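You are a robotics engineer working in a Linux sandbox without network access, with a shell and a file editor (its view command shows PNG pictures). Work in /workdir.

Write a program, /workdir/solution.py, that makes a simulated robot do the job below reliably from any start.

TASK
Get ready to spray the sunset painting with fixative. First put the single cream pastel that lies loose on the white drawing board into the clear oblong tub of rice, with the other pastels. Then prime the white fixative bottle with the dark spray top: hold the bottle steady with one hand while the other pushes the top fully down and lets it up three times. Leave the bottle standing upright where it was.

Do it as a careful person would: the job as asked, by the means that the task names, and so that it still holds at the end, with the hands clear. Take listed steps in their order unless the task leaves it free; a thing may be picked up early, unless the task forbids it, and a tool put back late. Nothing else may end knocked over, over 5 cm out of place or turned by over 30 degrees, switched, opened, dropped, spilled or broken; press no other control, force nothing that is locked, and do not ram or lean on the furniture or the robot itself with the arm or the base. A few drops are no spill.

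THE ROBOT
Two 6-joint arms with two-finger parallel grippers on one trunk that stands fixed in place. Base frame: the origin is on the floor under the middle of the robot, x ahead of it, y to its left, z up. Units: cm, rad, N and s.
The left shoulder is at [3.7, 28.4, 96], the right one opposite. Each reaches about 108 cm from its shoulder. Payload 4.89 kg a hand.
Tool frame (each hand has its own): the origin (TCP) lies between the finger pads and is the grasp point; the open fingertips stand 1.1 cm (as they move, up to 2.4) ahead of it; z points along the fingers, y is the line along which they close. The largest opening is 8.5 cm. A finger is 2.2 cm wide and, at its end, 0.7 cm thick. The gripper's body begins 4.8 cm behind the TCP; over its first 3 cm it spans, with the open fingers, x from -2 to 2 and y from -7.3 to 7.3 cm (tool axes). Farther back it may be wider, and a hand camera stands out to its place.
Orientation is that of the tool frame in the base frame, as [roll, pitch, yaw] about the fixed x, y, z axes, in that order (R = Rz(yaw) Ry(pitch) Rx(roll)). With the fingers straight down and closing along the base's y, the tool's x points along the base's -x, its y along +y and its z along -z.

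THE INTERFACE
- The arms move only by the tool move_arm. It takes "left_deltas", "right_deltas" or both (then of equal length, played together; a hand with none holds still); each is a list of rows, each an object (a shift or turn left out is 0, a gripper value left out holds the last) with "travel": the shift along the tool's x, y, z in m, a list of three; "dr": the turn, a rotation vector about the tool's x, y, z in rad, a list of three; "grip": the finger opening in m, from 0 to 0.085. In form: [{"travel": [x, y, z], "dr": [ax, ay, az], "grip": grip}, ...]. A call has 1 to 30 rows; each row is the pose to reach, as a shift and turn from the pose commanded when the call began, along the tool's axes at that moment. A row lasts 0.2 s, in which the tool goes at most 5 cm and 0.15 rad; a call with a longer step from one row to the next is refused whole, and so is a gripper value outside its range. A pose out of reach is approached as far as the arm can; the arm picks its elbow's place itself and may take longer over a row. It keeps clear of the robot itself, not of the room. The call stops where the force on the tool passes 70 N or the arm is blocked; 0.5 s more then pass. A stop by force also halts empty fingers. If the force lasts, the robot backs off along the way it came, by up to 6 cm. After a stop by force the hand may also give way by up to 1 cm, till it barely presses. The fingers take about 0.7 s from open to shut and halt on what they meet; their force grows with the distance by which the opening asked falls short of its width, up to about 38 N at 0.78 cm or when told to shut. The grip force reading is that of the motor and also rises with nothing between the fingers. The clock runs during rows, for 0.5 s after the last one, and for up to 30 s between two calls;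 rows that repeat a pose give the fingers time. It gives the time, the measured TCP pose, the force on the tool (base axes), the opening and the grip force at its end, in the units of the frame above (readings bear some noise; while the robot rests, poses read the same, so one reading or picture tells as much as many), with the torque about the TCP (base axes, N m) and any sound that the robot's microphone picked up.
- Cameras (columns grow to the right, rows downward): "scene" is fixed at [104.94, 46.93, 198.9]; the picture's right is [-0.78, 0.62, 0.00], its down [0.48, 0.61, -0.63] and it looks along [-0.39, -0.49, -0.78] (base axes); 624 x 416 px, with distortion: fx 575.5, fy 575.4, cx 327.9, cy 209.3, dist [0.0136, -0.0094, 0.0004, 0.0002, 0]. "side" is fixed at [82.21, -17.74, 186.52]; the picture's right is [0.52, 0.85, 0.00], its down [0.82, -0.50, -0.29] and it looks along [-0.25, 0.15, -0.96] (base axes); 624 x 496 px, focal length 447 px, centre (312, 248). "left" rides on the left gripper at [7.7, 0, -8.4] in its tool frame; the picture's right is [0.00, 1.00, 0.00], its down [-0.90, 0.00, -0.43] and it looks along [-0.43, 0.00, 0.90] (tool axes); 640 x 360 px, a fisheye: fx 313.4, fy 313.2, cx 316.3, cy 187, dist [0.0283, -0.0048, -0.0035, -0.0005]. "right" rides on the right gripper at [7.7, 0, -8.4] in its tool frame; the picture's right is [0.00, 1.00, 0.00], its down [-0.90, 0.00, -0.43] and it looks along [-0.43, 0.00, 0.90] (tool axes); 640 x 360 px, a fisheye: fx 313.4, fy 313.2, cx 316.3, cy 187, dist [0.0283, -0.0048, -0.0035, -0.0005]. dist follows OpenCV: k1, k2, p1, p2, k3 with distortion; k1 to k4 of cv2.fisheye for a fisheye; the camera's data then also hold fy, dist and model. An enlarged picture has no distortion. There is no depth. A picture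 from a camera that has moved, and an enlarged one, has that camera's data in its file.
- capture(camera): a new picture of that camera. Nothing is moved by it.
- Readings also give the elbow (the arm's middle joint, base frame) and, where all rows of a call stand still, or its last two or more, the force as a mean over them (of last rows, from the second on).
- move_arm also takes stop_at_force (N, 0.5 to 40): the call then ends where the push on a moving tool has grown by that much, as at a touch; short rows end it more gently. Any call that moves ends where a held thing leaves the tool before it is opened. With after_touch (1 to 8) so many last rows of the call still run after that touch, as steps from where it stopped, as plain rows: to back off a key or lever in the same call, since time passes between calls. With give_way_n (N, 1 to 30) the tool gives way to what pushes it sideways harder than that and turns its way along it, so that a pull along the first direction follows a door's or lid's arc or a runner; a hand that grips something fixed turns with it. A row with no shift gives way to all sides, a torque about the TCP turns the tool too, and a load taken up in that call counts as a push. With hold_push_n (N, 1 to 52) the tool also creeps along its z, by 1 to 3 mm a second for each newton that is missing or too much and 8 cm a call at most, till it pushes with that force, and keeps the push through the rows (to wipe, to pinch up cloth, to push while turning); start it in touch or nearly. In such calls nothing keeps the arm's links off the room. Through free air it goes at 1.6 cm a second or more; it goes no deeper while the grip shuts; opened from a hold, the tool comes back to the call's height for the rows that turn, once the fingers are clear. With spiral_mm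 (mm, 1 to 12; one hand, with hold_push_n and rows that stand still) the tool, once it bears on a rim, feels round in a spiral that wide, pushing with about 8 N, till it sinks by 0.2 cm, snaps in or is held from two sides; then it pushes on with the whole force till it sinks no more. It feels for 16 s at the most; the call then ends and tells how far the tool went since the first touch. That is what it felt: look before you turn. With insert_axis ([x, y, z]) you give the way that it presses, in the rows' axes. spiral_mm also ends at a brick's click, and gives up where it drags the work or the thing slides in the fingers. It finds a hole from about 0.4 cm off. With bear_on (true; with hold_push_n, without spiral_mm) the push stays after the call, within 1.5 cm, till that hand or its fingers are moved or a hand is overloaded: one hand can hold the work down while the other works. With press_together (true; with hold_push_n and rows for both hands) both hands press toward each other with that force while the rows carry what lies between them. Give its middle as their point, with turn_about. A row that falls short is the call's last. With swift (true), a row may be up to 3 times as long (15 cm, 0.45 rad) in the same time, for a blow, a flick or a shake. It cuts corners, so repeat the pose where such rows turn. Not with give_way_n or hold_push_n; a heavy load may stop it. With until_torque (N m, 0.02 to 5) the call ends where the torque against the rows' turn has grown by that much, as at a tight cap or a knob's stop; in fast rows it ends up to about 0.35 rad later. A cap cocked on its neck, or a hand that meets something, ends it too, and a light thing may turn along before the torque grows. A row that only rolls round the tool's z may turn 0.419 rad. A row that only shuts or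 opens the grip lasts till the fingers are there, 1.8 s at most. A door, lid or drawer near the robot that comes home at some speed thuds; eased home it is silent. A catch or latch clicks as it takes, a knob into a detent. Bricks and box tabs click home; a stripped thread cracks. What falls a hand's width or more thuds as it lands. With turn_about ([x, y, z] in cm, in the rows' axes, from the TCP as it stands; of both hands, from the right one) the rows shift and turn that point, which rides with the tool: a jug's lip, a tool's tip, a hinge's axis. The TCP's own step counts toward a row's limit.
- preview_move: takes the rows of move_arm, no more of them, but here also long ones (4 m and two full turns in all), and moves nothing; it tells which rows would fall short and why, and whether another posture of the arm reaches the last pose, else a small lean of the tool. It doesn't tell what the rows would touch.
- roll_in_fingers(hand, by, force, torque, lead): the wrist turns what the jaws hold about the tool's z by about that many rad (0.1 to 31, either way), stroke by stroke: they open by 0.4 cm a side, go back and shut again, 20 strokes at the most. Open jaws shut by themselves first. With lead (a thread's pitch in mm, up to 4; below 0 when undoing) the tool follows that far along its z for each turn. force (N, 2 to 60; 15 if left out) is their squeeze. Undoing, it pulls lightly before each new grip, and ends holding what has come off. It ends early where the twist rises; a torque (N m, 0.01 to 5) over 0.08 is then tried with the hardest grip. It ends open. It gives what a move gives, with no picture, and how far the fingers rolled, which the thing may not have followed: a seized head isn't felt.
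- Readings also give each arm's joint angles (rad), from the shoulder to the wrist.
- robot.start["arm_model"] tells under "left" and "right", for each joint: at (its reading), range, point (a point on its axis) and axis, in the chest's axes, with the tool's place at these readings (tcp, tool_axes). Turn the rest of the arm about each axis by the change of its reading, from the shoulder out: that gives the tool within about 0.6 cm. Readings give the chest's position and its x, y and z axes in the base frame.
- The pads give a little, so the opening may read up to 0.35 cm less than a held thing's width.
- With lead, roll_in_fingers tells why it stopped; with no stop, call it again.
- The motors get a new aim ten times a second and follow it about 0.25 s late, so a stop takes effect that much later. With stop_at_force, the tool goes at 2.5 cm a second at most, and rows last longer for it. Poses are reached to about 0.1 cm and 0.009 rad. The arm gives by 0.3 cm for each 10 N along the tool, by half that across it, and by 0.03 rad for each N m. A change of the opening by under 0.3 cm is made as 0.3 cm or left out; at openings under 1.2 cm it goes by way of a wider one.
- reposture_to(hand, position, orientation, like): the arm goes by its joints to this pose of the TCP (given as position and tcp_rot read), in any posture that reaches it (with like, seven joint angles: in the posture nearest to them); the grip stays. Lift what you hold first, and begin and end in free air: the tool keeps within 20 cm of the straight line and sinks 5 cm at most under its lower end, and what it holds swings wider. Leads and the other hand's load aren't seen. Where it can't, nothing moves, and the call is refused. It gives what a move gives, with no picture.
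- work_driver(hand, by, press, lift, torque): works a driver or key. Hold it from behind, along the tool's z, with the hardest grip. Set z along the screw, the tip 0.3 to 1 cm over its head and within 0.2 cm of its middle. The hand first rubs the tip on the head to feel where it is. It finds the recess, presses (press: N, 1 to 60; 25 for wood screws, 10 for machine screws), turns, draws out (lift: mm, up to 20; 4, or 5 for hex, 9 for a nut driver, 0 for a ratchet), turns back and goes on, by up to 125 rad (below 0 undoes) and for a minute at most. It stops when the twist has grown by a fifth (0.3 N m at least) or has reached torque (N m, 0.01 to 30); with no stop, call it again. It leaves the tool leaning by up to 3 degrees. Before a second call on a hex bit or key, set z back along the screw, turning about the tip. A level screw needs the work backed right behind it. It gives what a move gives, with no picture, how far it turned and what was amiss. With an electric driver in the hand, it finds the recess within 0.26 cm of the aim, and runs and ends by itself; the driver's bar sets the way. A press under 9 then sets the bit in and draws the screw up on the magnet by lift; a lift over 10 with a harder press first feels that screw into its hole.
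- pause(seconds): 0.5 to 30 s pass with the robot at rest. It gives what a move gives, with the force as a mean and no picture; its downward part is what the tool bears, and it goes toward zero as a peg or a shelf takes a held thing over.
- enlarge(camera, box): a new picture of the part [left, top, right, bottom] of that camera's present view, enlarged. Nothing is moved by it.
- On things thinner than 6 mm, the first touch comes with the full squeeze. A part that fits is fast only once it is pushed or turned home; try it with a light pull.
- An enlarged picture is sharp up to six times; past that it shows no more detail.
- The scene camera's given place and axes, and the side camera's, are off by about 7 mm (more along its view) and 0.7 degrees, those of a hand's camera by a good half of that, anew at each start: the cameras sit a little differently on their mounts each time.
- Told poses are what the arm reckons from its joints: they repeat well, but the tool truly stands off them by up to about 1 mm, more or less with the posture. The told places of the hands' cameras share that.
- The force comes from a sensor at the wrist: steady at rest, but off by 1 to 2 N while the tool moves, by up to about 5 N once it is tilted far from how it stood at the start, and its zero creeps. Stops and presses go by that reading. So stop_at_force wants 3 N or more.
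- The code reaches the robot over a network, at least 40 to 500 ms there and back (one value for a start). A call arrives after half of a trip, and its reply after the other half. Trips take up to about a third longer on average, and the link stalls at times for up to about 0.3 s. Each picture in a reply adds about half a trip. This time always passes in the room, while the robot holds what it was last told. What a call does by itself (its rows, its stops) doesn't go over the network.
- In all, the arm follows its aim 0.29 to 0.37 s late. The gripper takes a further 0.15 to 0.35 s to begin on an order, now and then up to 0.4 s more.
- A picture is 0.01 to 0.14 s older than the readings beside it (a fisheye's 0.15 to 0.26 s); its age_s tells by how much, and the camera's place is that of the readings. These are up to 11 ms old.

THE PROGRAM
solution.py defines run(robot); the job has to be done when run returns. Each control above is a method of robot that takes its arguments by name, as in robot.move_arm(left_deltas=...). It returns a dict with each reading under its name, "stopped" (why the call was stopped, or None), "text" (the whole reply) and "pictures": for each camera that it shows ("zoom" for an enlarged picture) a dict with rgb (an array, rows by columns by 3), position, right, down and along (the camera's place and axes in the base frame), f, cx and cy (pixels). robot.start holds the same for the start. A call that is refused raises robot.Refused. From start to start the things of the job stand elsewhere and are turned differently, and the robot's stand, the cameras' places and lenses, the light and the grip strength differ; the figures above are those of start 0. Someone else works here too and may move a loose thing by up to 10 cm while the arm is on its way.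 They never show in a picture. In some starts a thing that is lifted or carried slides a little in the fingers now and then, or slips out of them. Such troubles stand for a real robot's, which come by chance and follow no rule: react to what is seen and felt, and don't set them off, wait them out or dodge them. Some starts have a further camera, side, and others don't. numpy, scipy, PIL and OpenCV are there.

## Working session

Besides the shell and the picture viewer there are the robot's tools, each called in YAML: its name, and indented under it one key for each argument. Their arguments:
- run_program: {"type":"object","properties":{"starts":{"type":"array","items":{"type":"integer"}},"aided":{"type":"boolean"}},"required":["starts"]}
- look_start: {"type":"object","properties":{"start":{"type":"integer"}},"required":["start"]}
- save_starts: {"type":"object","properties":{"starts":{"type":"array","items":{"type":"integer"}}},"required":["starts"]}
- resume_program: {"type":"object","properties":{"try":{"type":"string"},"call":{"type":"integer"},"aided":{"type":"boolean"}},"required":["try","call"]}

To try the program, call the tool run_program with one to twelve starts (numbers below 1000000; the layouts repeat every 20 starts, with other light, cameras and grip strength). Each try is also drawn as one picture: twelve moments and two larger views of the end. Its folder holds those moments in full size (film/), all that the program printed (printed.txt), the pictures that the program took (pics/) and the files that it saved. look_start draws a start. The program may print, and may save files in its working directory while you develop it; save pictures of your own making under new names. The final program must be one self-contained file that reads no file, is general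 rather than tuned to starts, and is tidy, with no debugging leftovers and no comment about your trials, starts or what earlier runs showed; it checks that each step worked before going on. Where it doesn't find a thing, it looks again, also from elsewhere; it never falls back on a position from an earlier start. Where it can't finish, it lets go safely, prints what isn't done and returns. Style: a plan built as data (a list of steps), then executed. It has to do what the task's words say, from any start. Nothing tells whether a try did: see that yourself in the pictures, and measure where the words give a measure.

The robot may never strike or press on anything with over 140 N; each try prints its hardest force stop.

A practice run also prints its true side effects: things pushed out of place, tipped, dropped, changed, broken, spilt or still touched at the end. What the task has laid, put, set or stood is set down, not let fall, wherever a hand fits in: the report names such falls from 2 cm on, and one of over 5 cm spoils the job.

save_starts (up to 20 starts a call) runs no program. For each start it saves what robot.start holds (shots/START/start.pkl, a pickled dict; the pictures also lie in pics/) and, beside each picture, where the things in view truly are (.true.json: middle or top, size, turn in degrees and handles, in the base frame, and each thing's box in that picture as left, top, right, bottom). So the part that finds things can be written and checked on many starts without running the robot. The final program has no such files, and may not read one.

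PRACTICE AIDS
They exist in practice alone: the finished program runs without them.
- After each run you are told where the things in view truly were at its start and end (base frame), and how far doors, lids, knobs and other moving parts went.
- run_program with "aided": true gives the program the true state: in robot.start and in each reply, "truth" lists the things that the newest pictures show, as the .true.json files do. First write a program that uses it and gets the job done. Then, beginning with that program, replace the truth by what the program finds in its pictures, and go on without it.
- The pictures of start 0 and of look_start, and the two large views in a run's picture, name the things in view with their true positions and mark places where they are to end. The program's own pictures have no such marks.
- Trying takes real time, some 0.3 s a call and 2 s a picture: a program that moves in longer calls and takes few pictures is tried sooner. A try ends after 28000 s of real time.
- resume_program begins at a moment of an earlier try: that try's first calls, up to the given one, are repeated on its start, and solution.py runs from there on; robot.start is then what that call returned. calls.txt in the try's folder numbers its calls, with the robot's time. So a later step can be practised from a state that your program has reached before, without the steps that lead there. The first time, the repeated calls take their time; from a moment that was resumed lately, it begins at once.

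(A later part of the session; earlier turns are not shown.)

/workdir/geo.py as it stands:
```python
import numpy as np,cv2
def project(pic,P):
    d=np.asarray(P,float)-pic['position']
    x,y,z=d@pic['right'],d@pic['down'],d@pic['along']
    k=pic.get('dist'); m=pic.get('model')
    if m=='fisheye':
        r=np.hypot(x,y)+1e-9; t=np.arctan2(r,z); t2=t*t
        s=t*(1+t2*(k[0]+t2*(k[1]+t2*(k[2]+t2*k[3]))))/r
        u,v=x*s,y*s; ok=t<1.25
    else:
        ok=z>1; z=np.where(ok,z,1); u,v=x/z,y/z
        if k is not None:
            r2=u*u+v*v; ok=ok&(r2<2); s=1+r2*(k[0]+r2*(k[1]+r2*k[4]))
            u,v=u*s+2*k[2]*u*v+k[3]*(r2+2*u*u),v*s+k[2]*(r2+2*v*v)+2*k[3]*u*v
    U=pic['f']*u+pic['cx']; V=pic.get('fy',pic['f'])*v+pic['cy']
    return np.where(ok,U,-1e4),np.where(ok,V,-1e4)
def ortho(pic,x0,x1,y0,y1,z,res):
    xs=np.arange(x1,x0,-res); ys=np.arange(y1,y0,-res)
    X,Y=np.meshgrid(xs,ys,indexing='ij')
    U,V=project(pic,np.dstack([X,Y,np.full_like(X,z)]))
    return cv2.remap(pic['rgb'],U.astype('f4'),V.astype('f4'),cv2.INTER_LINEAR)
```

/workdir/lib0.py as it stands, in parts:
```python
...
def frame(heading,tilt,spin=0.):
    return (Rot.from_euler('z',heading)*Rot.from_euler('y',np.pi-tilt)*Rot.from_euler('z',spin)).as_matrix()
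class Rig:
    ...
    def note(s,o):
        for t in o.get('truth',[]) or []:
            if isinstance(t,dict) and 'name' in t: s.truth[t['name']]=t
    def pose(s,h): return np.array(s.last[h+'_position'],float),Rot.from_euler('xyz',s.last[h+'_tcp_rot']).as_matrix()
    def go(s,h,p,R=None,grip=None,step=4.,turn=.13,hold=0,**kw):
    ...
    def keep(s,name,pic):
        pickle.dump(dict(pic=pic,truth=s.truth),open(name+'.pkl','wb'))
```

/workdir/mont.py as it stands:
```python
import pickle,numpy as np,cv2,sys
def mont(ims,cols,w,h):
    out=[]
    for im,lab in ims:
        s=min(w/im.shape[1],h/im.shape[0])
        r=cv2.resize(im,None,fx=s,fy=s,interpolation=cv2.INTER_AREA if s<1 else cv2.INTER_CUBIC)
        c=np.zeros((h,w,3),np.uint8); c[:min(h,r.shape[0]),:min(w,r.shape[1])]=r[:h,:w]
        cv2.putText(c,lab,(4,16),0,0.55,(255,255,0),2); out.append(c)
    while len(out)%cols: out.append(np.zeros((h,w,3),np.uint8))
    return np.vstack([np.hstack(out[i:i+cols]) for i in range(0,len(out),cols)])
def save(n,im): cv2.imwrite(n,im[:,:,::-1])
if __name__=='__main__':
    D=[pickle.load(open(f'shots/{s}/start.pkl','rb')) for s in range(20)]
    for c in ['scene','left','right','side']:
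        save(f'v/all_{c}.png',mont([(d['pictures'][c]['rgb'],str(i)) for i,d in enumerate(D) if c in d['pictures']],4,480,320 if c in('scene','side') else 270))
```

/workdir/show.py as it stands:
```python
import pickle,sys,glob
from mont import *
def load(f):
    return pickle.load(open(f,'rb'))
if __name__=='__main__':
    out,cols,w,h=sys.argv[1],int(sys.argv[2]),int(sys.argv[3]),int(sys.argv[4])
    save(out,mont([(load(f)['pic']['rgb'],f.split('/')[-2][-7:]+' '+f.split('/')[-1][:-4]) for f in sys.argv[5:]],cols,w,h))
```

View /workdir/v/a.png

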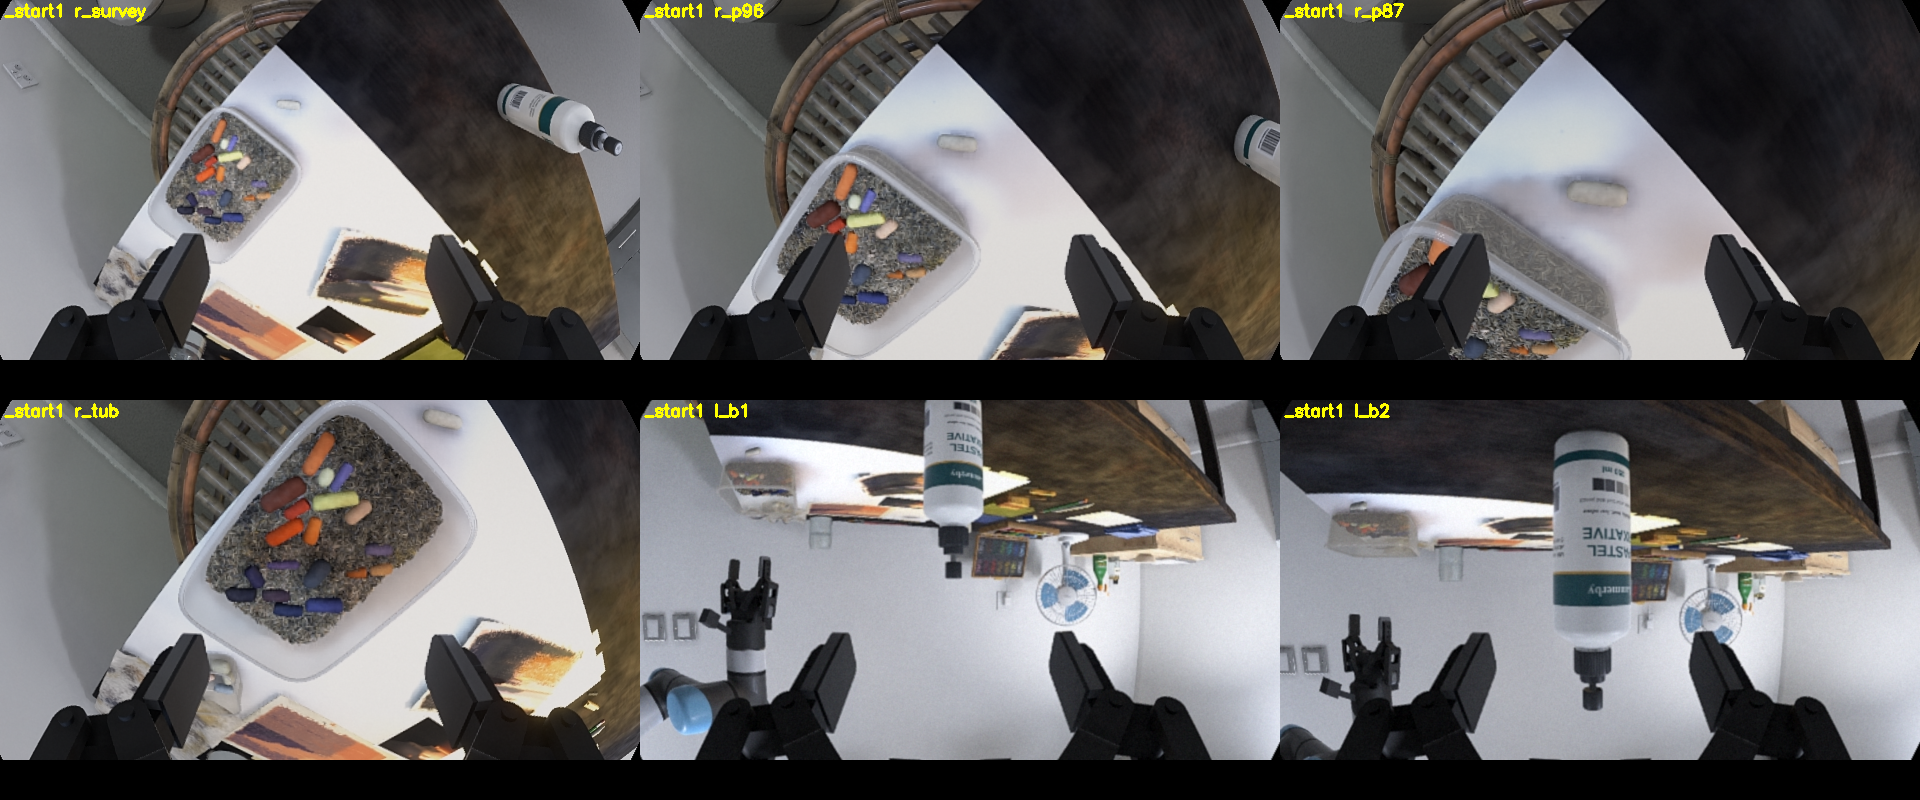

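View /workdir/v/b.png

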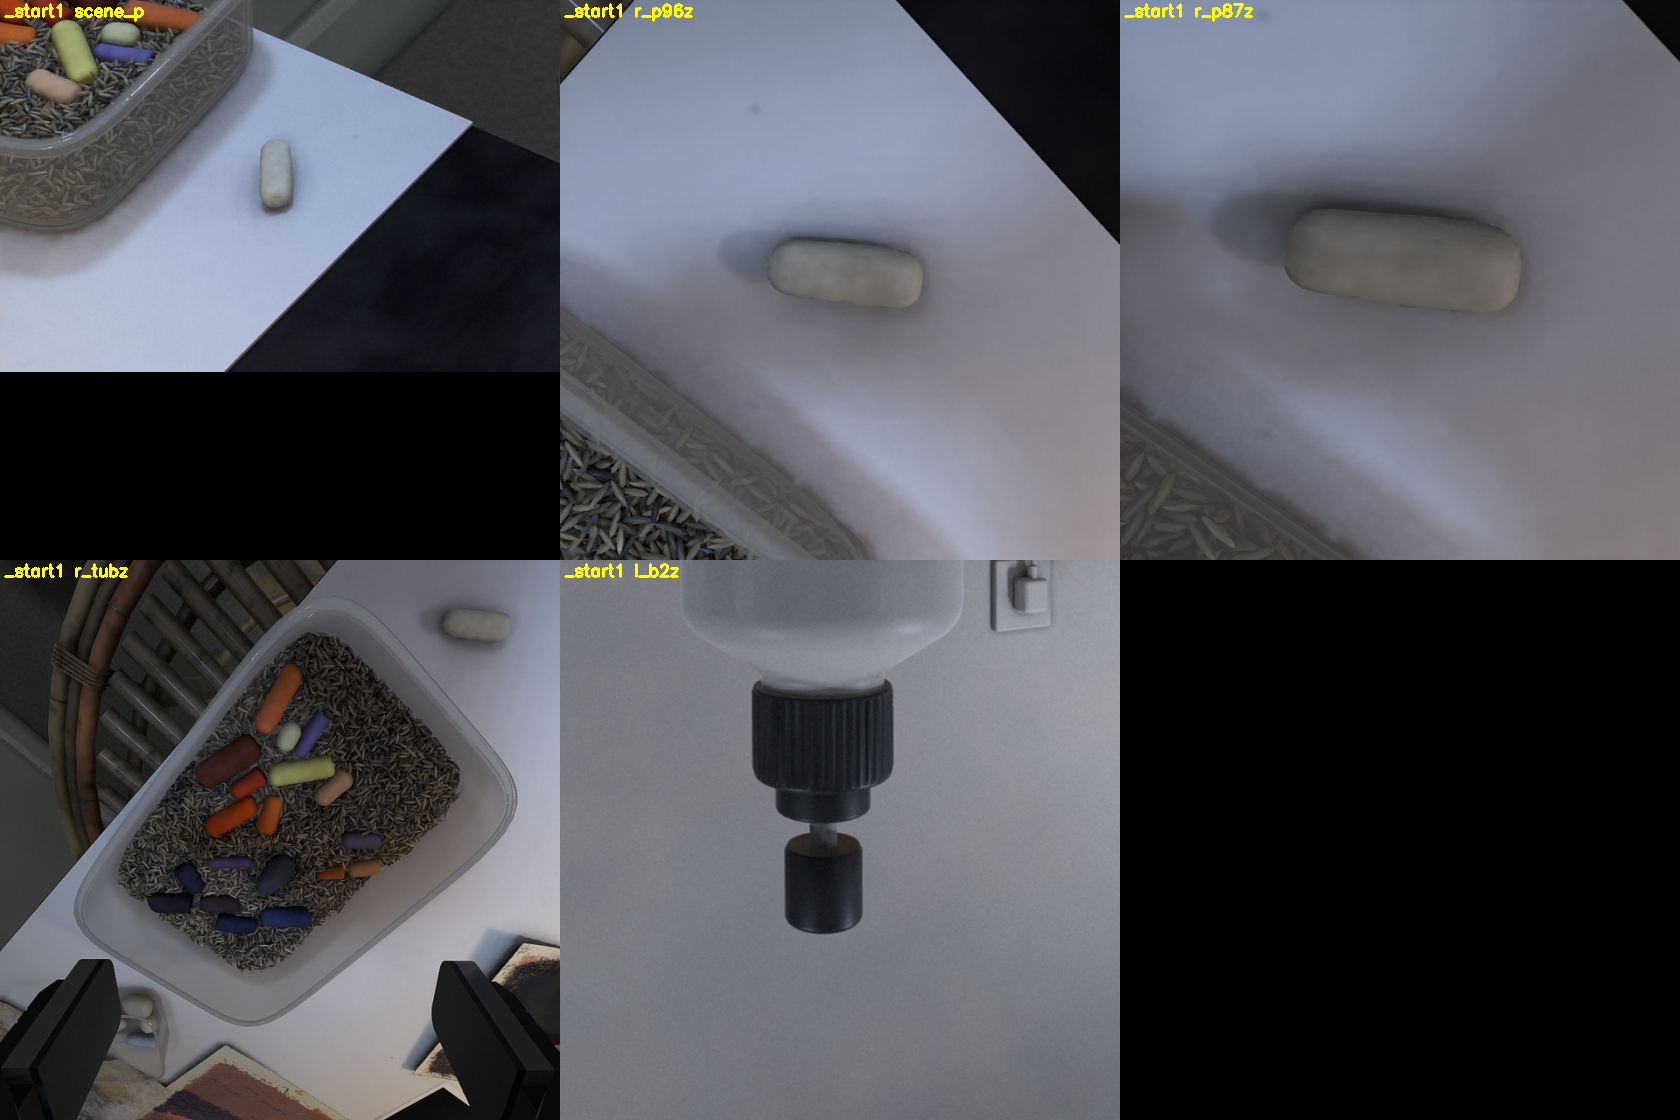

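```bash
cd /workdir; cat lib0.py geo.py > solution.py; cat >> solution.py <<'E'
def zoom(g,cam,P,half,name):
    pic=g.r.capture(camera=cam)['pictures'][cam]
    u,v=project(pic,P); o=g.r.enlarge(camera=cam,box=[int(u-half),int(v-half),int(u+half),int(v+half)]); g.note(o)
    z=o['pictures']['zoom']; g.keep(name,z)
def rep(tag,o,h):
    print(tag,o['t'],o[h+'_position'],o[h+'_contact_force'],o[h+'_moment'],o[h+'_grip_width'],o[h+'_grip_force'],o['stopped'],[k+':'+str(o[k]) for k in o if not k.startswith(('left_','right_','chest','left j','right j')) and k not in('t','text','stopped','pictures','truth')])
def run(robot):
    g=Rig(robot); T=dict(g.truth)
    P=np.array(T['cream pastel']['centre']); U=np.array(T['rice tub']['centre']); B=np.array(T['fixative bottle']['centre'])
    yaw=(np.radians(T['cream pastel']['yaw'])+np.pi/2)%np.pi-np.pi/2
    R=frame(yaw,0)
    o=robot.preview_move(right_deltas=[dict(travel=[-.3,0,.2]),dict(travel=[-.6,0,.3])]); print(o)
    rep('above',g.go('right',[P[0],P[1],95],R,grip=2.8),'right')
    zoom(g,'right',P,70,'p0')
    rep('near',g.go('right',[P[0],P[1],84.5],R),'right')
    zoom(g,'right',P,90,'p1')
    rep('touch',g.go('right',[P[0],P[1],81.5],R,step=.3,stop_at_force=4),'right')
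    p,_=g.pose('right')
    rep('up',g.go('right',p+[0,0,.25],R),'right')
    p,_=g.pose('right')
    rep('grip',g.go('right',p,R,grip=.6),'right')
    zoom(g,'right',P,90,'p2')
    rep('lift',g.go('right',p+[0,0,7],R,step=2),'right')
    a=np.radians(T['rice tub']['yaw']); S=U+np.array([np.cos(a),np.sin(a),0])*-5.3+np.array([-np.sin(a),np.cos(a),0])*2.6
    rep('over',g.go('right',[S[0],S[1],p[2]+7],R,step=2),'right')
    zoom(g,'right',S-[0,0,2],150,'t0')
    rep('low',g.go('right',[S[0],S[1],p[2]+1.5],R,step=2),'right')
    rep('touch',g.go('right',[S[0],S[1],p[2]-.5],R,step=.2,stop_at_force=3),'right')
    p,_=g.pose('right')
    rep('open',g.go('right',p,R,grip=2.0),'right')
    rep('up',g.go('right',p+[0,0,14],R,step=2),'right')
    zoom(g,'right',S-[0,0,2],150,'t1')
    g.go('right',[55,-25,115],frame(0,0),grip=0)
    hd=np.arctan2(B[1]-29,B[0]-6)-.15; u=np.array([np.cos(hd),np.sin(hd),0])
    R=frame(hd,np.radians(60)); G=B-u*.3
    rep('pre',g.go('left',G-u*15+[0,0,6],R),'left')
    g.keep('b0',robot.capture(camera='left')['pictures']['left'])
    rep('pre',g.go('left',G-u*8,R),'left')
    g.keep('b1',robot.capture(camera='left')['pictures']['left'])
    rep('in',g.go('left',G,R,step=1.5),'left')
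    g.keep('b2',robot.capture(camera='left')['pictures']['left'])
    rep('grip',g.go('left',G,R,grip=4.8),'left')
    rep('lift',g.go('left',G+[0,0,1.5],R,step=.5),'left')
    D=np.array([74-B[0],16-B[1],0])
    rep('carry',g.go('left',G+D+[0,0,1.5],R,step=1.5),'left')
    rep('down',g.go('left',G+D+[0,0,-.6],R,step=.2,stop_at_force=4),'left')
    rep('pause',robot.pause(seconds=.5),'left')
    C=B+D; hd=np.arctan2(C[1]+42,C[0]-6); R2=frame(hd,np.radians(15))
    tip=R2[:,2]*2.4
    rep('pre',g.go('right',np.array([C[0],C[1],106])-tip,R2),'right')
    zoom(g,'right',[C[0],C[1],100],90,'s0')
    rep('touch',g.go('right',np.array([C[0],C[1],102])-tip,R2),'right')
    rep('touch',g.go('right',np.array([C[0],C[1],99.5])-tip,R2,step=.15,stop_at_force=3),'right')
    dn=R2.T@[0,0,-1]
    for i in range(14):
        o=robot.move_arm(right_deltas=[dict(travel=list(dn*.0015))]*2); rep(f'step{i}',o,'right'); print('      L',o['left_position'],o['left_contact_force'],[t['now'] for t in o.get('truth',[]) if 'now' in t]); g.last=o
        if o['right_contact_force'][2]>42: break
    zoom(g,'scene',[C[0],C[1],98],60,'s1')
    rep('up',g.go('right',np.array([C[0],C[1],106])-tip,R2,step=.5),'right')
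    g.go('right',[55,-25,115],frame(0,0))
    rep('lift',g.go('left',G+D+[0,0,1.5],R,step=.5),'left')
    rep('carry',g.go('left',G+[0,0,1.5],R,step=1.5),'left')
    rep('down',g.go('left',G+[0,0,-.6],R,step=.2,stop_at_force=4),'left')
    p,_=g.pose('left')
    rep('open',g.go('left',p,R,grip=8.5),'left')
    rep('out',g.go('left',p-u*12+[0,0,3],R,step=2),'left')
E
```

```text
(no output)
```

run_program:
  starts: [14]
  aided: true

```text
start 14: the program ran to its end; ended at 95 s after 62 calls; force stops 0; side effects: none; picture: runs/003_start14/film.png
truly, at the start (base frame, cm): cream pastel middle [77.8, -3.5, 80.7], turned 14.0 degrees; rice tub middle [85.7, -14.5, 82.8], turned -147.0 degrees; fixative bottle middle [94.3, 34.4, 89.0], turned -92.0 degrees; fixative pump middle [94.3, 34.4, 99.6], slid to -0.0 (shut 0.0, open 0.6)
truly, at the end (base frame, cm): cream pastel middle [91.5, -14.0, 81.4], turned 10.0 degrees; rice tub middle [85.7, -14.5, 82.8], turned -147.0 degrees; fixative bottle middle [94.3, 34.4, 89.0], turned -91.0 degrees; fixative pump middle [94.3, 34.4, 99.6], slid to -0.0 (shut 0.0, open 0.6); graphite stick middle [104.6, 30.9, 80.3], turned 77.0 degrees; oak moulding sample middle [108.6, 33.6, 80.5], turned 63.0 degrees; walnut moulding sample middle [111.5, 30.0, 80.5], turned 63.0 degrees; sunset painting middle [97.5, 8.3, 80.8], turned -108.0 degrees; sanding block middle [114.4, 26.5, 81.0], turned -134.0 degrees; black pastel middle [77.8, -17.1, 81.1], turned 163.0 degrees; pencil middle [122.7, 39.2, 80.4], turned -42.0 degrees; deep violet pastel middle [79.7, -15.7, 81.1], turned 103.0 degrees; aubergine pastel middle [80.8, -18.0, 81.1], turned 164.0 degrees; navy pastel middle [81.4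, -19.8, 81.1], turned 160.0 degrees; blending stump middle [123.5, 42.2, 80.5], turned -51.0 degrees; terracotta pastel middle [87.6, -7.3, 81.1], turned -137.0 degrees
truly, parts that move: fixative pump slides from 0 (shut) to 6 (open) mm: -0 at the start, -0 to 5.9 on the way, -0 at the end
[0.09, -0.05, -0.03] 0.0 19.1 None []
      L [73.67, 15.98, 88.99] [2.3, 1.4, 0.6] [-0.0]
step3 62.1 [73.48, 15.59, 102.67] [-0.5, -0.1, 9.4] [0.08, -0.01, -0.02] 0.0 18.9 None []
      L [73.67, 15.98, 88.99] [1.1, 1.8, 0.7] [-0.0]
step4 63.3 [73.47, 15.54, 102.65] [-0.9, 0.0, 12.7] [0.06, -0.05, -0.05] 0.0 19.0 None []
      L [73.66, 15.98, 88.99] [1.1, 2.1, 0.5] [-0.0]
step5 64.6 [73.48, 15.55, 102.62] [-2.8, -1.8, 14.2] [0.02, -0.1, -0.02] 0.0 19.0 None []
      L [73.67, 15.99, 88.99] [1.9, 2.3, 0.1] [0.02]
step6 65.8 [73.49, 15.57, 102.52] [-3.1, -1.5, 15.6] [0.1, 0.09, 0.03] 0.0 19.0 None []
      L [73.68, 15.98, 89.0] [1.7, 2.0, 0.4] [0.12]
step7 67.0 [73.47, 15.55, 102.45] [-1.7, -0.9, 16.4] [0.14, -0.02, 0.02] 0.0 19.5 None []
      L [73.67, 15.98, 88.99] [2.8, 2.0, -1.3] [0.19]
step8 68.2 [73.46, 15.56, 102.37] [-3.6, -1.1, 18.3] [0.04, 0.04, 0.01] 0.0 19.2 None []
      L [73.67, 15.98, 88.99] [2.0, 1.8, 0.2] [0.28]
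step9 69.5 [73.44, 15.56, 102.35] [-1.9, -0.4, 19.2] [0.03, -0.07, -0.04] 0.0 18.9 None []
      L [73.66, 15.98, 88.99] [2.0, 1.9, -0.9] [0.3]
step10 70.7 [73.47, 15.55, 102.28] [-4.4, -1.0, 20.2] [-0.03, -0.01, -0.03] 0.0 19.1 None []
      L [73.67, 15.98, 88.99] [1.8, 1.8, -0.2] [0.37]
step11 72.0 [73.46, 15.57, 102.18] [-1.2, -0.4, 20.8] [0.03, -0.03, -0.01] 0.0 18.9 None []
      L [73.66, 15.98, 88.99] [2.1, 2.0, -0.9] [0.45]
step12 73.2 [73.46, 15.58, 102.11] [-4.4, -1.6, 22.8] [0.02, 0.03, 0.01] 0.0 18.7 None []
      L [73.67, 15.98, 88.99] [2.3, 2.0, 0.0] [0.55]
step13 74.4 [73.44, 15.57, 102.06] [-1.4, -0.9, 22.5] [0.12, -0.08, 0.0] 0.0 18.6 None []
      L [73.66, 15.98, 88.99] [1.8, 1.7, -0.5] [0.59]
up 78.6 [73.69, 15.64, 106.93] [0.1, 0.3, -0.2] [0.01, 0.04, 0.01] 0.0 22.9 None []
lift 83.5 [73.71, 15.96, 90.51] [1.1, 1.4, -1.7] [-0.14, 0.18, -0.25] 5.58 27.8 None []
carry 88.1 [93.97, 34.51, 90.38] [0.8, 1.7, -1.5] [-0.14, 0.17, -0.28] 5.58 28.7 None []
down 90.8 [94.0, 34.47, 88.98] [1.5, 2.5, 2.3] [-0.2, 0.29, -0.3] 5.58 28.3 stopped in row 10 (left hand): the force on the tool changed by as much as was asked; the commanded pose now lies on the row's line, as far along as the tool got ["stopped in row 10 (left hand):the force on the tool changed by as much as was asked; the commanded pose now lies on the row's line, as far along as the tool got"]
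open 92.4 [94.0, 34.47, 88.98] [0.9, 2.1, 2.1] [-0.18, 0.31, -0.34] 8.5 0.1 None []
out 94.7 [82.03, 35.4, 91.92] [0.9, 1.4, 1.3] [-0.13, 0.2, -0.24] 8.5 0.1 None []
```

```bash
cd /workdir; R=runs/003_start14; head -36 $R/printed.txt | cut -c1-330; python3 show.py v/a.png 3 520 420 $R/{p0,p1,p2,t0,t1,s0,s1,b1,b2}.pkl
```

```text
{'stopped': None, 'text': 'right hand would fall short: row 2 (row 2: joint 3 at its end (1 is at the shoulder); short by 16.9 cm and 0.0 rad; no clear posture reaches the last pose from here)', 'right hand would fall short': 'row 2 (row 2: joint 3 at its end (1 is at the shoulder); short by 16.9 cm and 0.0 rad; no clear posture
above 3.2 [77.8, -3.45, 95.0] [-2.2, -0.3, 0.8] [0.05, -0.32, 0.04] 2.77 0.0 None []
near 5.4 [77.77, -3.47, 84.55] [-1.1, -0.1, 1.2] [0.05, -0.14, 0.02] 2.77 0.1 None []
touch 8.9 [77.84, -3.51, 82.43] [-1.3, -0.7, 1.3] [0.12, -0.15, 0.01] 2.77 0.1 stopped in row 9 (right hand): the force on the tool changed by as much as was asked; the commanded pose now lies on the row's line, as far along as the tool got ["stopped in row 9 (right hand):the force on the tool changed by as much as was asked; th
up 9.9 [77.84, -3.51, 82.69] [-0.9, -0.3, 0.5] [0.06, -0.13, -0.02] 2.77 0.1 None []
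grip 11.5 [77.82, -3.51, 82.69] [-1.7, 0.8, -0.3] [-0.09, -0.27, 0.01] 1.17 16.7 None []
lift 14.1 [77.78, -3.5, 89.67] [-0.9, -0.6, -0.1] [0.09, -0.12, 0.01] 1.17 16.7 None []
over 16.8 [91.59, -13.83, 89.74] [-0.5, -0.7, 0.4] [0.11, -0.07, 0.03] 1.17 17.1 None []
low 19.0 [91.57, -13.78, 84.23] [-0.8, -1.1, -0.3] [0.2, -0.1, 0.03] 1.17 17.0 None []
touch 21.2 [91.6, -13.79, 83.28] [-0.5, -0.4, 1.0] [0.09, -0.06, 0.01] 1.17 17.1 stopped in row 8 (right hand): the force on the tool changed by as much as was asked; the commanded pose now lies on the row's line, as far along as the tool got ["stopped in row 8 (right hand):the force on the tool changed by as much as was asked; 
open 22.9 [91.6, -13.79, 83.29] [-0.4, -0.4, 0.5] [0.08, -0.06, 0.02] 2.03 0.0 None []
up 24.9 [91.39, -13.85, 93.2] [-0.7, -0.3, 0.0] [0.06, -0.09, 0.0] 2.03 0.2 None ['right hand out of reach, approached as far as the arm can:row 6 (row 6: joint 3 at its end (1 is at the shoulder); short by 2.1 cm and 0.0 rad)']
pre 31.9 [79.06, 35.76, 94.94] [0.9, 2.0, 1.4] [-0.16, 0.2, -0.3] 8.5 0.0 None []
pre 33.7 [86.05, 35.11, 89.13] [0.9, 1.6, 1.6] [-0.14, 0.2, -0.26] 8.5 0.1 None []
in 36.1 [93.98, 34.39, 89.01] [0.4, 1.7, 1.7] [-0.17, 0.2, -0.29] 8.5 0.1 None []
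grip 38.1 [94.03, 34.47, 89.01] [0.6, 1.6, 1.4] [-0.17, 0.22, -0.29] 5.58 27.9 None []
lift 39.5 [93.97, 34.37, 90.42] [0.9, 1.5, -1.8] [-0.14, 0.17, -0.27] 5.58 27.9 None []
carry 44.1 [73.72, 16.07, 90.53] [1.3, 2.0, -1.3] [-0.16, 0.24, -0.31] 5.58 28.6 None []
down 47.1 [73.74, 16.03, 88.97] [1.2, 1.6, 1.2] [-0.13, 0.18, -0.29] 5.58 28.0 stopped in row 11 (left hand): the force on the tool changed by as much as was asked; the commanded pose now lies on the row's line, as far along as the tool got ["stopped in row 11 (left hand):the force on the tool changed by as much as was asked; th
pause 48.4 [73.74, 16.03, 88.97] [1.3, 1.6, 1.2] [-0.13, 0.18, -0.29] 5.58 27.9 None []
pre 51.7 [73.53, 15.64, 108.31] [-0.7, 0.2, -0.4] [0.02, -0.09, -0.01] 0.0 23.8 None []
touch 53.5 [73.49, 15.54, 104.47] [-1.1, 0.9, 0.1] [-0.07, -0.1, -0.03] 0.0 23.3 None []
touch 57.2 [73.53, 15.61, 102.7] [-0.6, -0.4, 0.9] [0.1, 0.0, -0.01] 0.0 19.2 stopped in row 15 (right hand): the force on the tool changed by as much as was asked; the commanded pose now lies on the row's line, as far along as the tool got ["stopped in row 15 (right hand):the force on the tool changed by as much as was asked; t
step0 58.4 [73.52, 15.6, 102.7] [-0.7, -0.3, 2.8] [0.08, 0.0, -0.02] 0.0 18.8 None []
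      L [73.67, 15.98, 88.99] [0.9, 1.6, 0.7] [-0.0]
step1 59.6 [73.51, 15.6, 102.68] [0.1, -0.2, 6.0] [0.04, -0.02, -0.03] 0.0 19.1 None []
      L [73.67, 15.98, 88.99] [1.8, 1.5, 0.8] [-0.0]
step2 60.9 [73.5, 15.59, 102.67] [0.3, -0.5, 7.7] [0.09, -0.05, -0.03] 0.0 19.1 None []
      L [73.67, 15.98, 88.99] [2.3, 1.4, 0.6] [-0.0]
step3 62.1 [73.48, 15.59, 102.67] [-0.5, -0.1, 9.4] [0.08, -0.01, -0.02] 0.0 18.9 None []
      L [73.67, 15.98, 88.99] [1.1, 1.8, 0.7] [-0.0]
step4 63.3 [73.47, 15.54, 102.65] [-0.9, 0.0, 12.7] [0.06, -0.05, -0.05] 0.0 19.0 None []
      L [73.66, 15.98, 88.99] [1.1, 2.1, 0.5] [-0.0]
step5 64.6 [73.48, 15.55, 102.62] [-2.8, -1.8, 14.2] [0.02, -0.1, -0.02] 0.0 19.0 None []
      L [73.67, 15.99, 88.99] [1.9, 2.3, 0.1] [0.02]
step6 65.8 [73.49, 15.57, 102.52] [-3.1, -1.5, 15.6] [0.1, 0.09, 0.03] 0.0 19.0 None []
```

View /workdir/v/a.png

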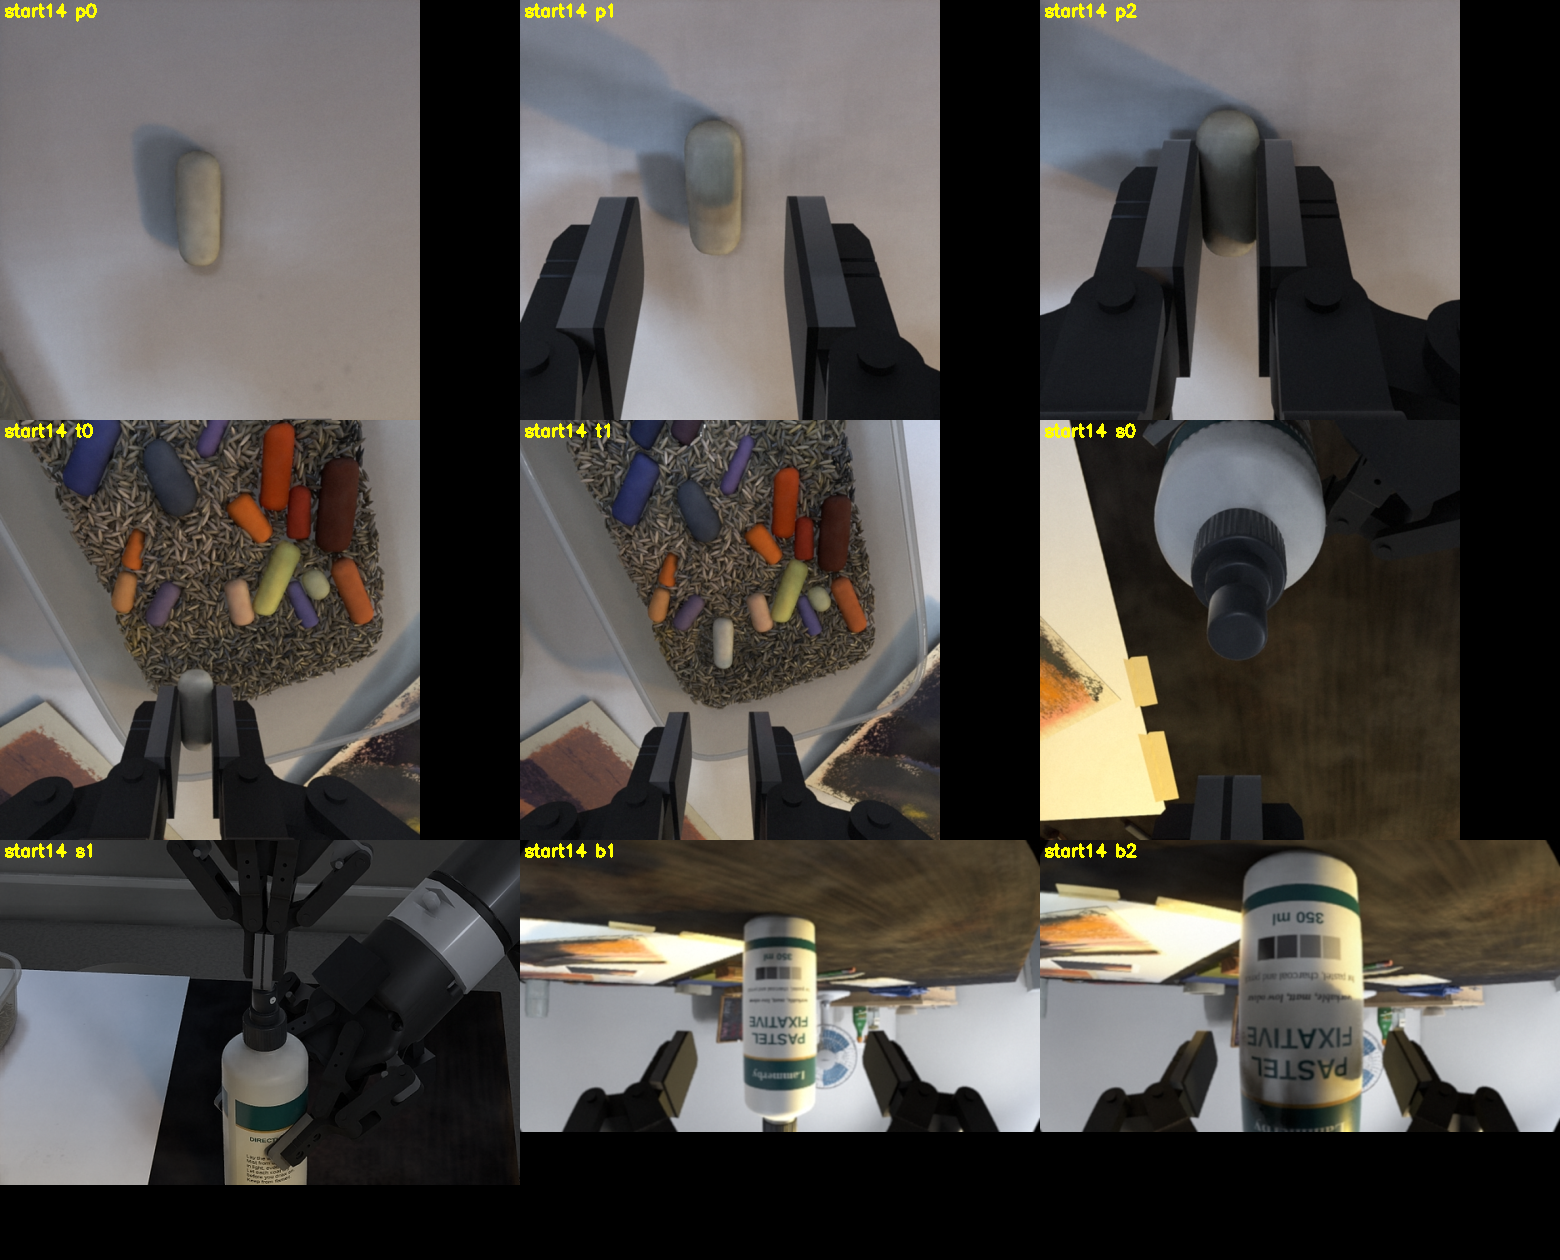

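View /workdir/runs/003_start14/film.png

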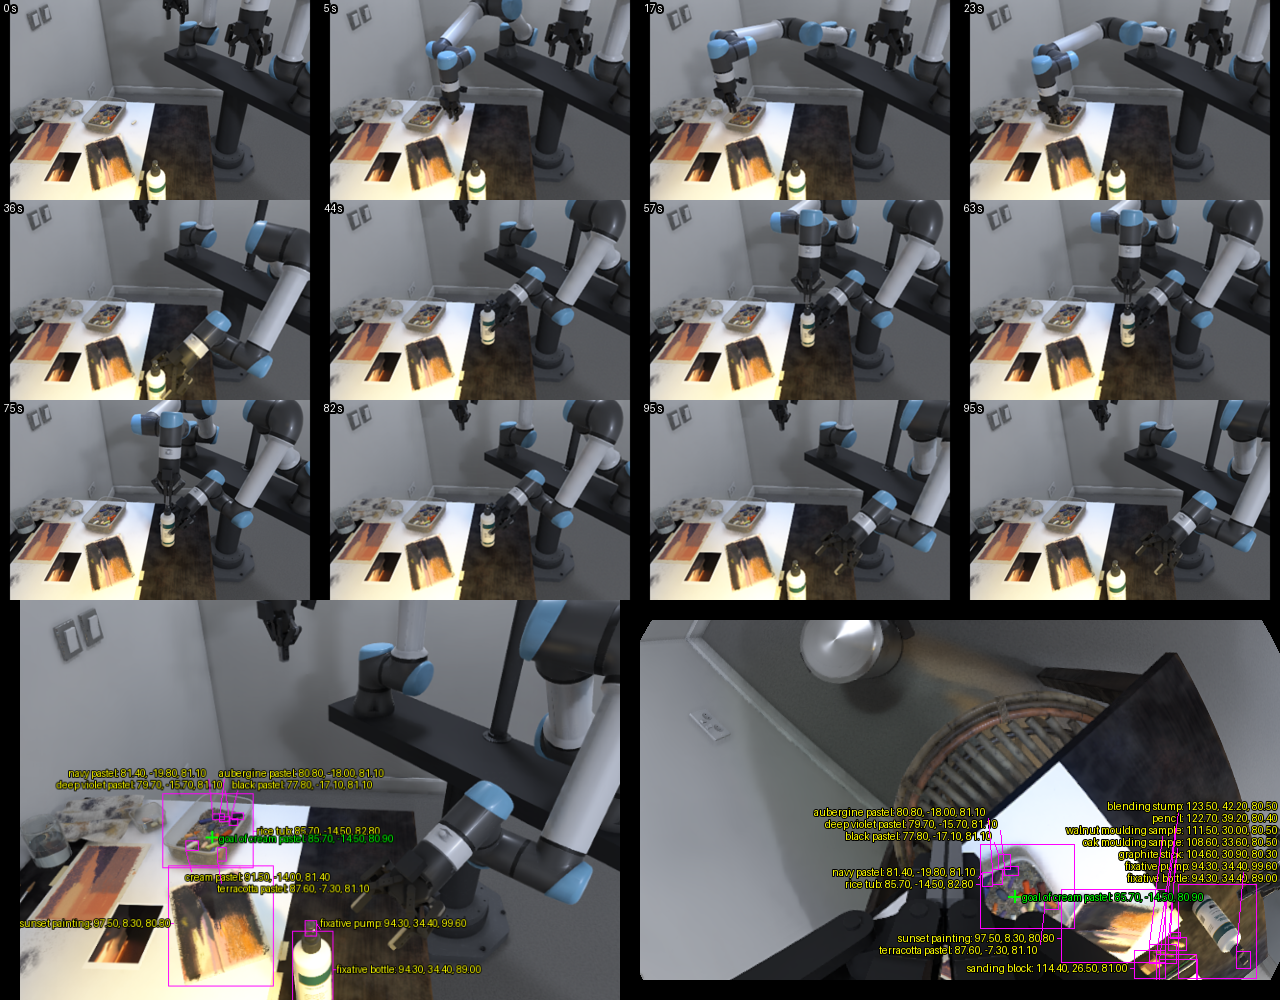

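```bash
cd /workdir; cat > prof.py <<'E'
from geo import *; from mont import *; from show import load
ims=[]
for f,surf in [('runs/002_start1/l_b2.pkl',0),('runs/002_start1/l_b2.pkl',1),('runs/003_start14/b0.pkl',0),('runs/003_start14/b0.pkl',1),('runs/002_start1/l_b2z.pkl',0)]:
    d=load(f); pic=d['pic']; B=np.array(d['truth']['fixative bottle']['centre']); 
    u=B-pic['position']; u[2]=0; u/=np.linalg.norm(u); v=np.array([u[1],-u[0],0])
    Z,S=np.meshgrid(np.arange(102,79,-.025),np.arange(-4,4,.025),indexing='ij')
    P=B*[1,1,0]+S[...,None]*v+Z[...,None]*[0,0,1]
    if surf: P=P-u*np.sqrt(np.clip(2.8**2-S**2,0,None))[...,None]
    U,V=project(pic,P); im=cv2.remap(pic['rgb'],U.astype('f4'),V.astype('f4'),cv2.INTER_CUBIC)
    for z in range(80,102): cv2.line(im,(0,int((102-z)*40)),(25,int((102-z)*40)),(255,0,0),1); cv2.putText(im,str(z),(0,int((102-z)*40)-2),0,.4,(255,0,0))
    for s in range(-3,4): cv2.line(im,(160+s*40,0),(160+s*40,20),(255,0,0),1)
    ims.append(im)
save('v/a.png',np.hstack(ims))
E
python3 prof.py
```

```text
(no output)
```

View /workdir/v/a.png

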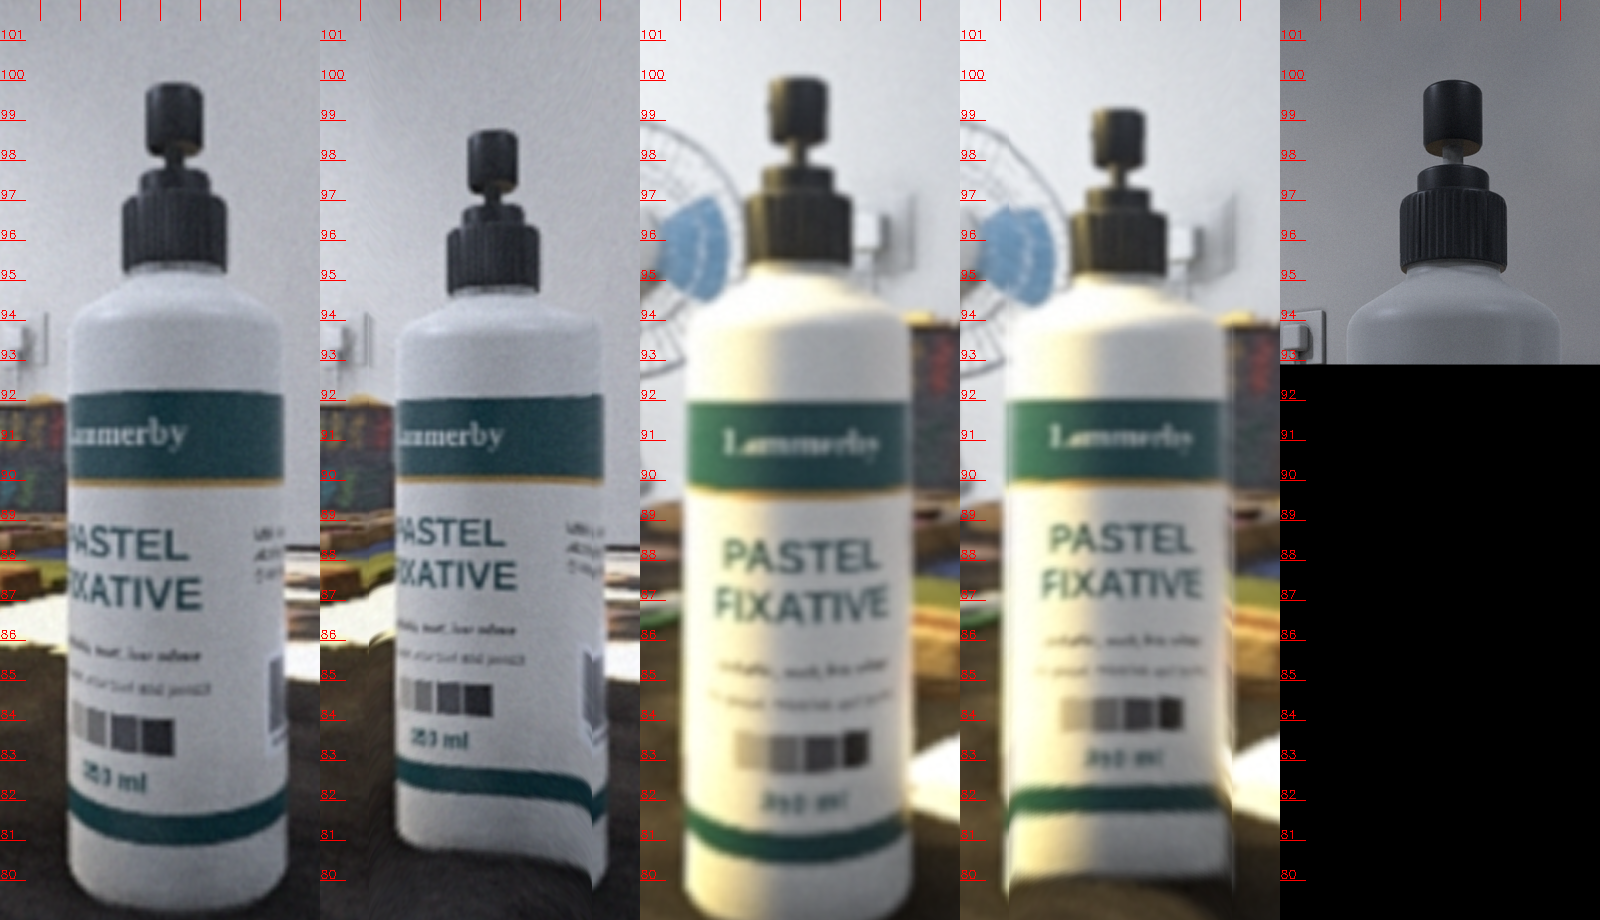

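```bash
cd /workdir; cat > fing.py <<'E'
from geo import *; from mont import *; from show import load
from scipy.spatial.transform import Rotation as Rot
import pickle
ims=[]
def toolpic(pic):
    q=dict(pic); q.update(position=np.array([7.7,0,-8.4]),right=np.array([0,1.,0]),down=np.array([-.9033,0,-.429]),along=np.array([-.429,0,.9033])); return q
for s in range(20):
    d=pickle.load(open(f'shots/{s}/start.pkl','rb'))
    for h in ('left','right'):
        pic=d['pictures'][h]; R=Rot.from_euler('xyz',d[h+'_tcp_rot']).as_matrix()
        if s<3: print(R.T@(pic['position']-d[h+'_position']),R.T@pic['along'])
for f in ['runs/002_start1/r_tub.pkl','runs/003_start14/b0.pkl','runs/002_start1/l_b1.pkl']:
    pic=toolpic(load(f)['pic']); im=cv2.resize((255*(pic['rgb'][215:360,90:550]/255)**.6).astype('u1'),None,fx=3,fy=3,interpolation=cv2.INTER_CUBIC)
    for sg in(-1,1):
        for a,b in [((1.1,4.25,1.1),(1.1,4.95,1.1)),((1.1,4.25,1.1),(-1.1,4.25,1.1)),((1.1,4.95,1.1),(1.1,4.95,-2.65)),((-1.1,4.25,1.1),(-1.1,4.25,-2.65)),((1.1,4.25,-2.65),(-1.1,4.25,-2.65))]:
            P=np.linspace(a,b,12)*[1,sg,1]; U,V=project(pic,P)
            for u,v in zip(U,V): cv2.circle(im,(int((u-90+.5)*3),int((v-215+.5)*3)),1,(255,0,0),-1)
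    ims.append(im)
save('v/a.png',np.vstack(ims))
E
python3 fing.py
```

```text
[ 7.6100283  -0.04204374 -8.46001783] [-4.29000280e-01 -2.22045114e-05  9.03300066e-01]
[ 7.73674725 -0.06302141 -8.38482381] [-4.29705485e-01 -6.96694705e-05  9.02947972e-01]
[ 7.62993939 -0.11807527 -8.50982274] [-0.43140028  0.00109256  0.9021994 ]
[ 7.74329054 -0.0620457  -8.38561279] [-4.30797045e-01  3.06304546e-04  9.02465031e-01]
[ 7.56997496 -0.03944882 -8.50002487] [-0.42970058 -0.00138044  0.90289934]
[ 7.67995455 -0.10815603 -8.39006557] [-0.43040025 -0.00105967  0.90269953]
```

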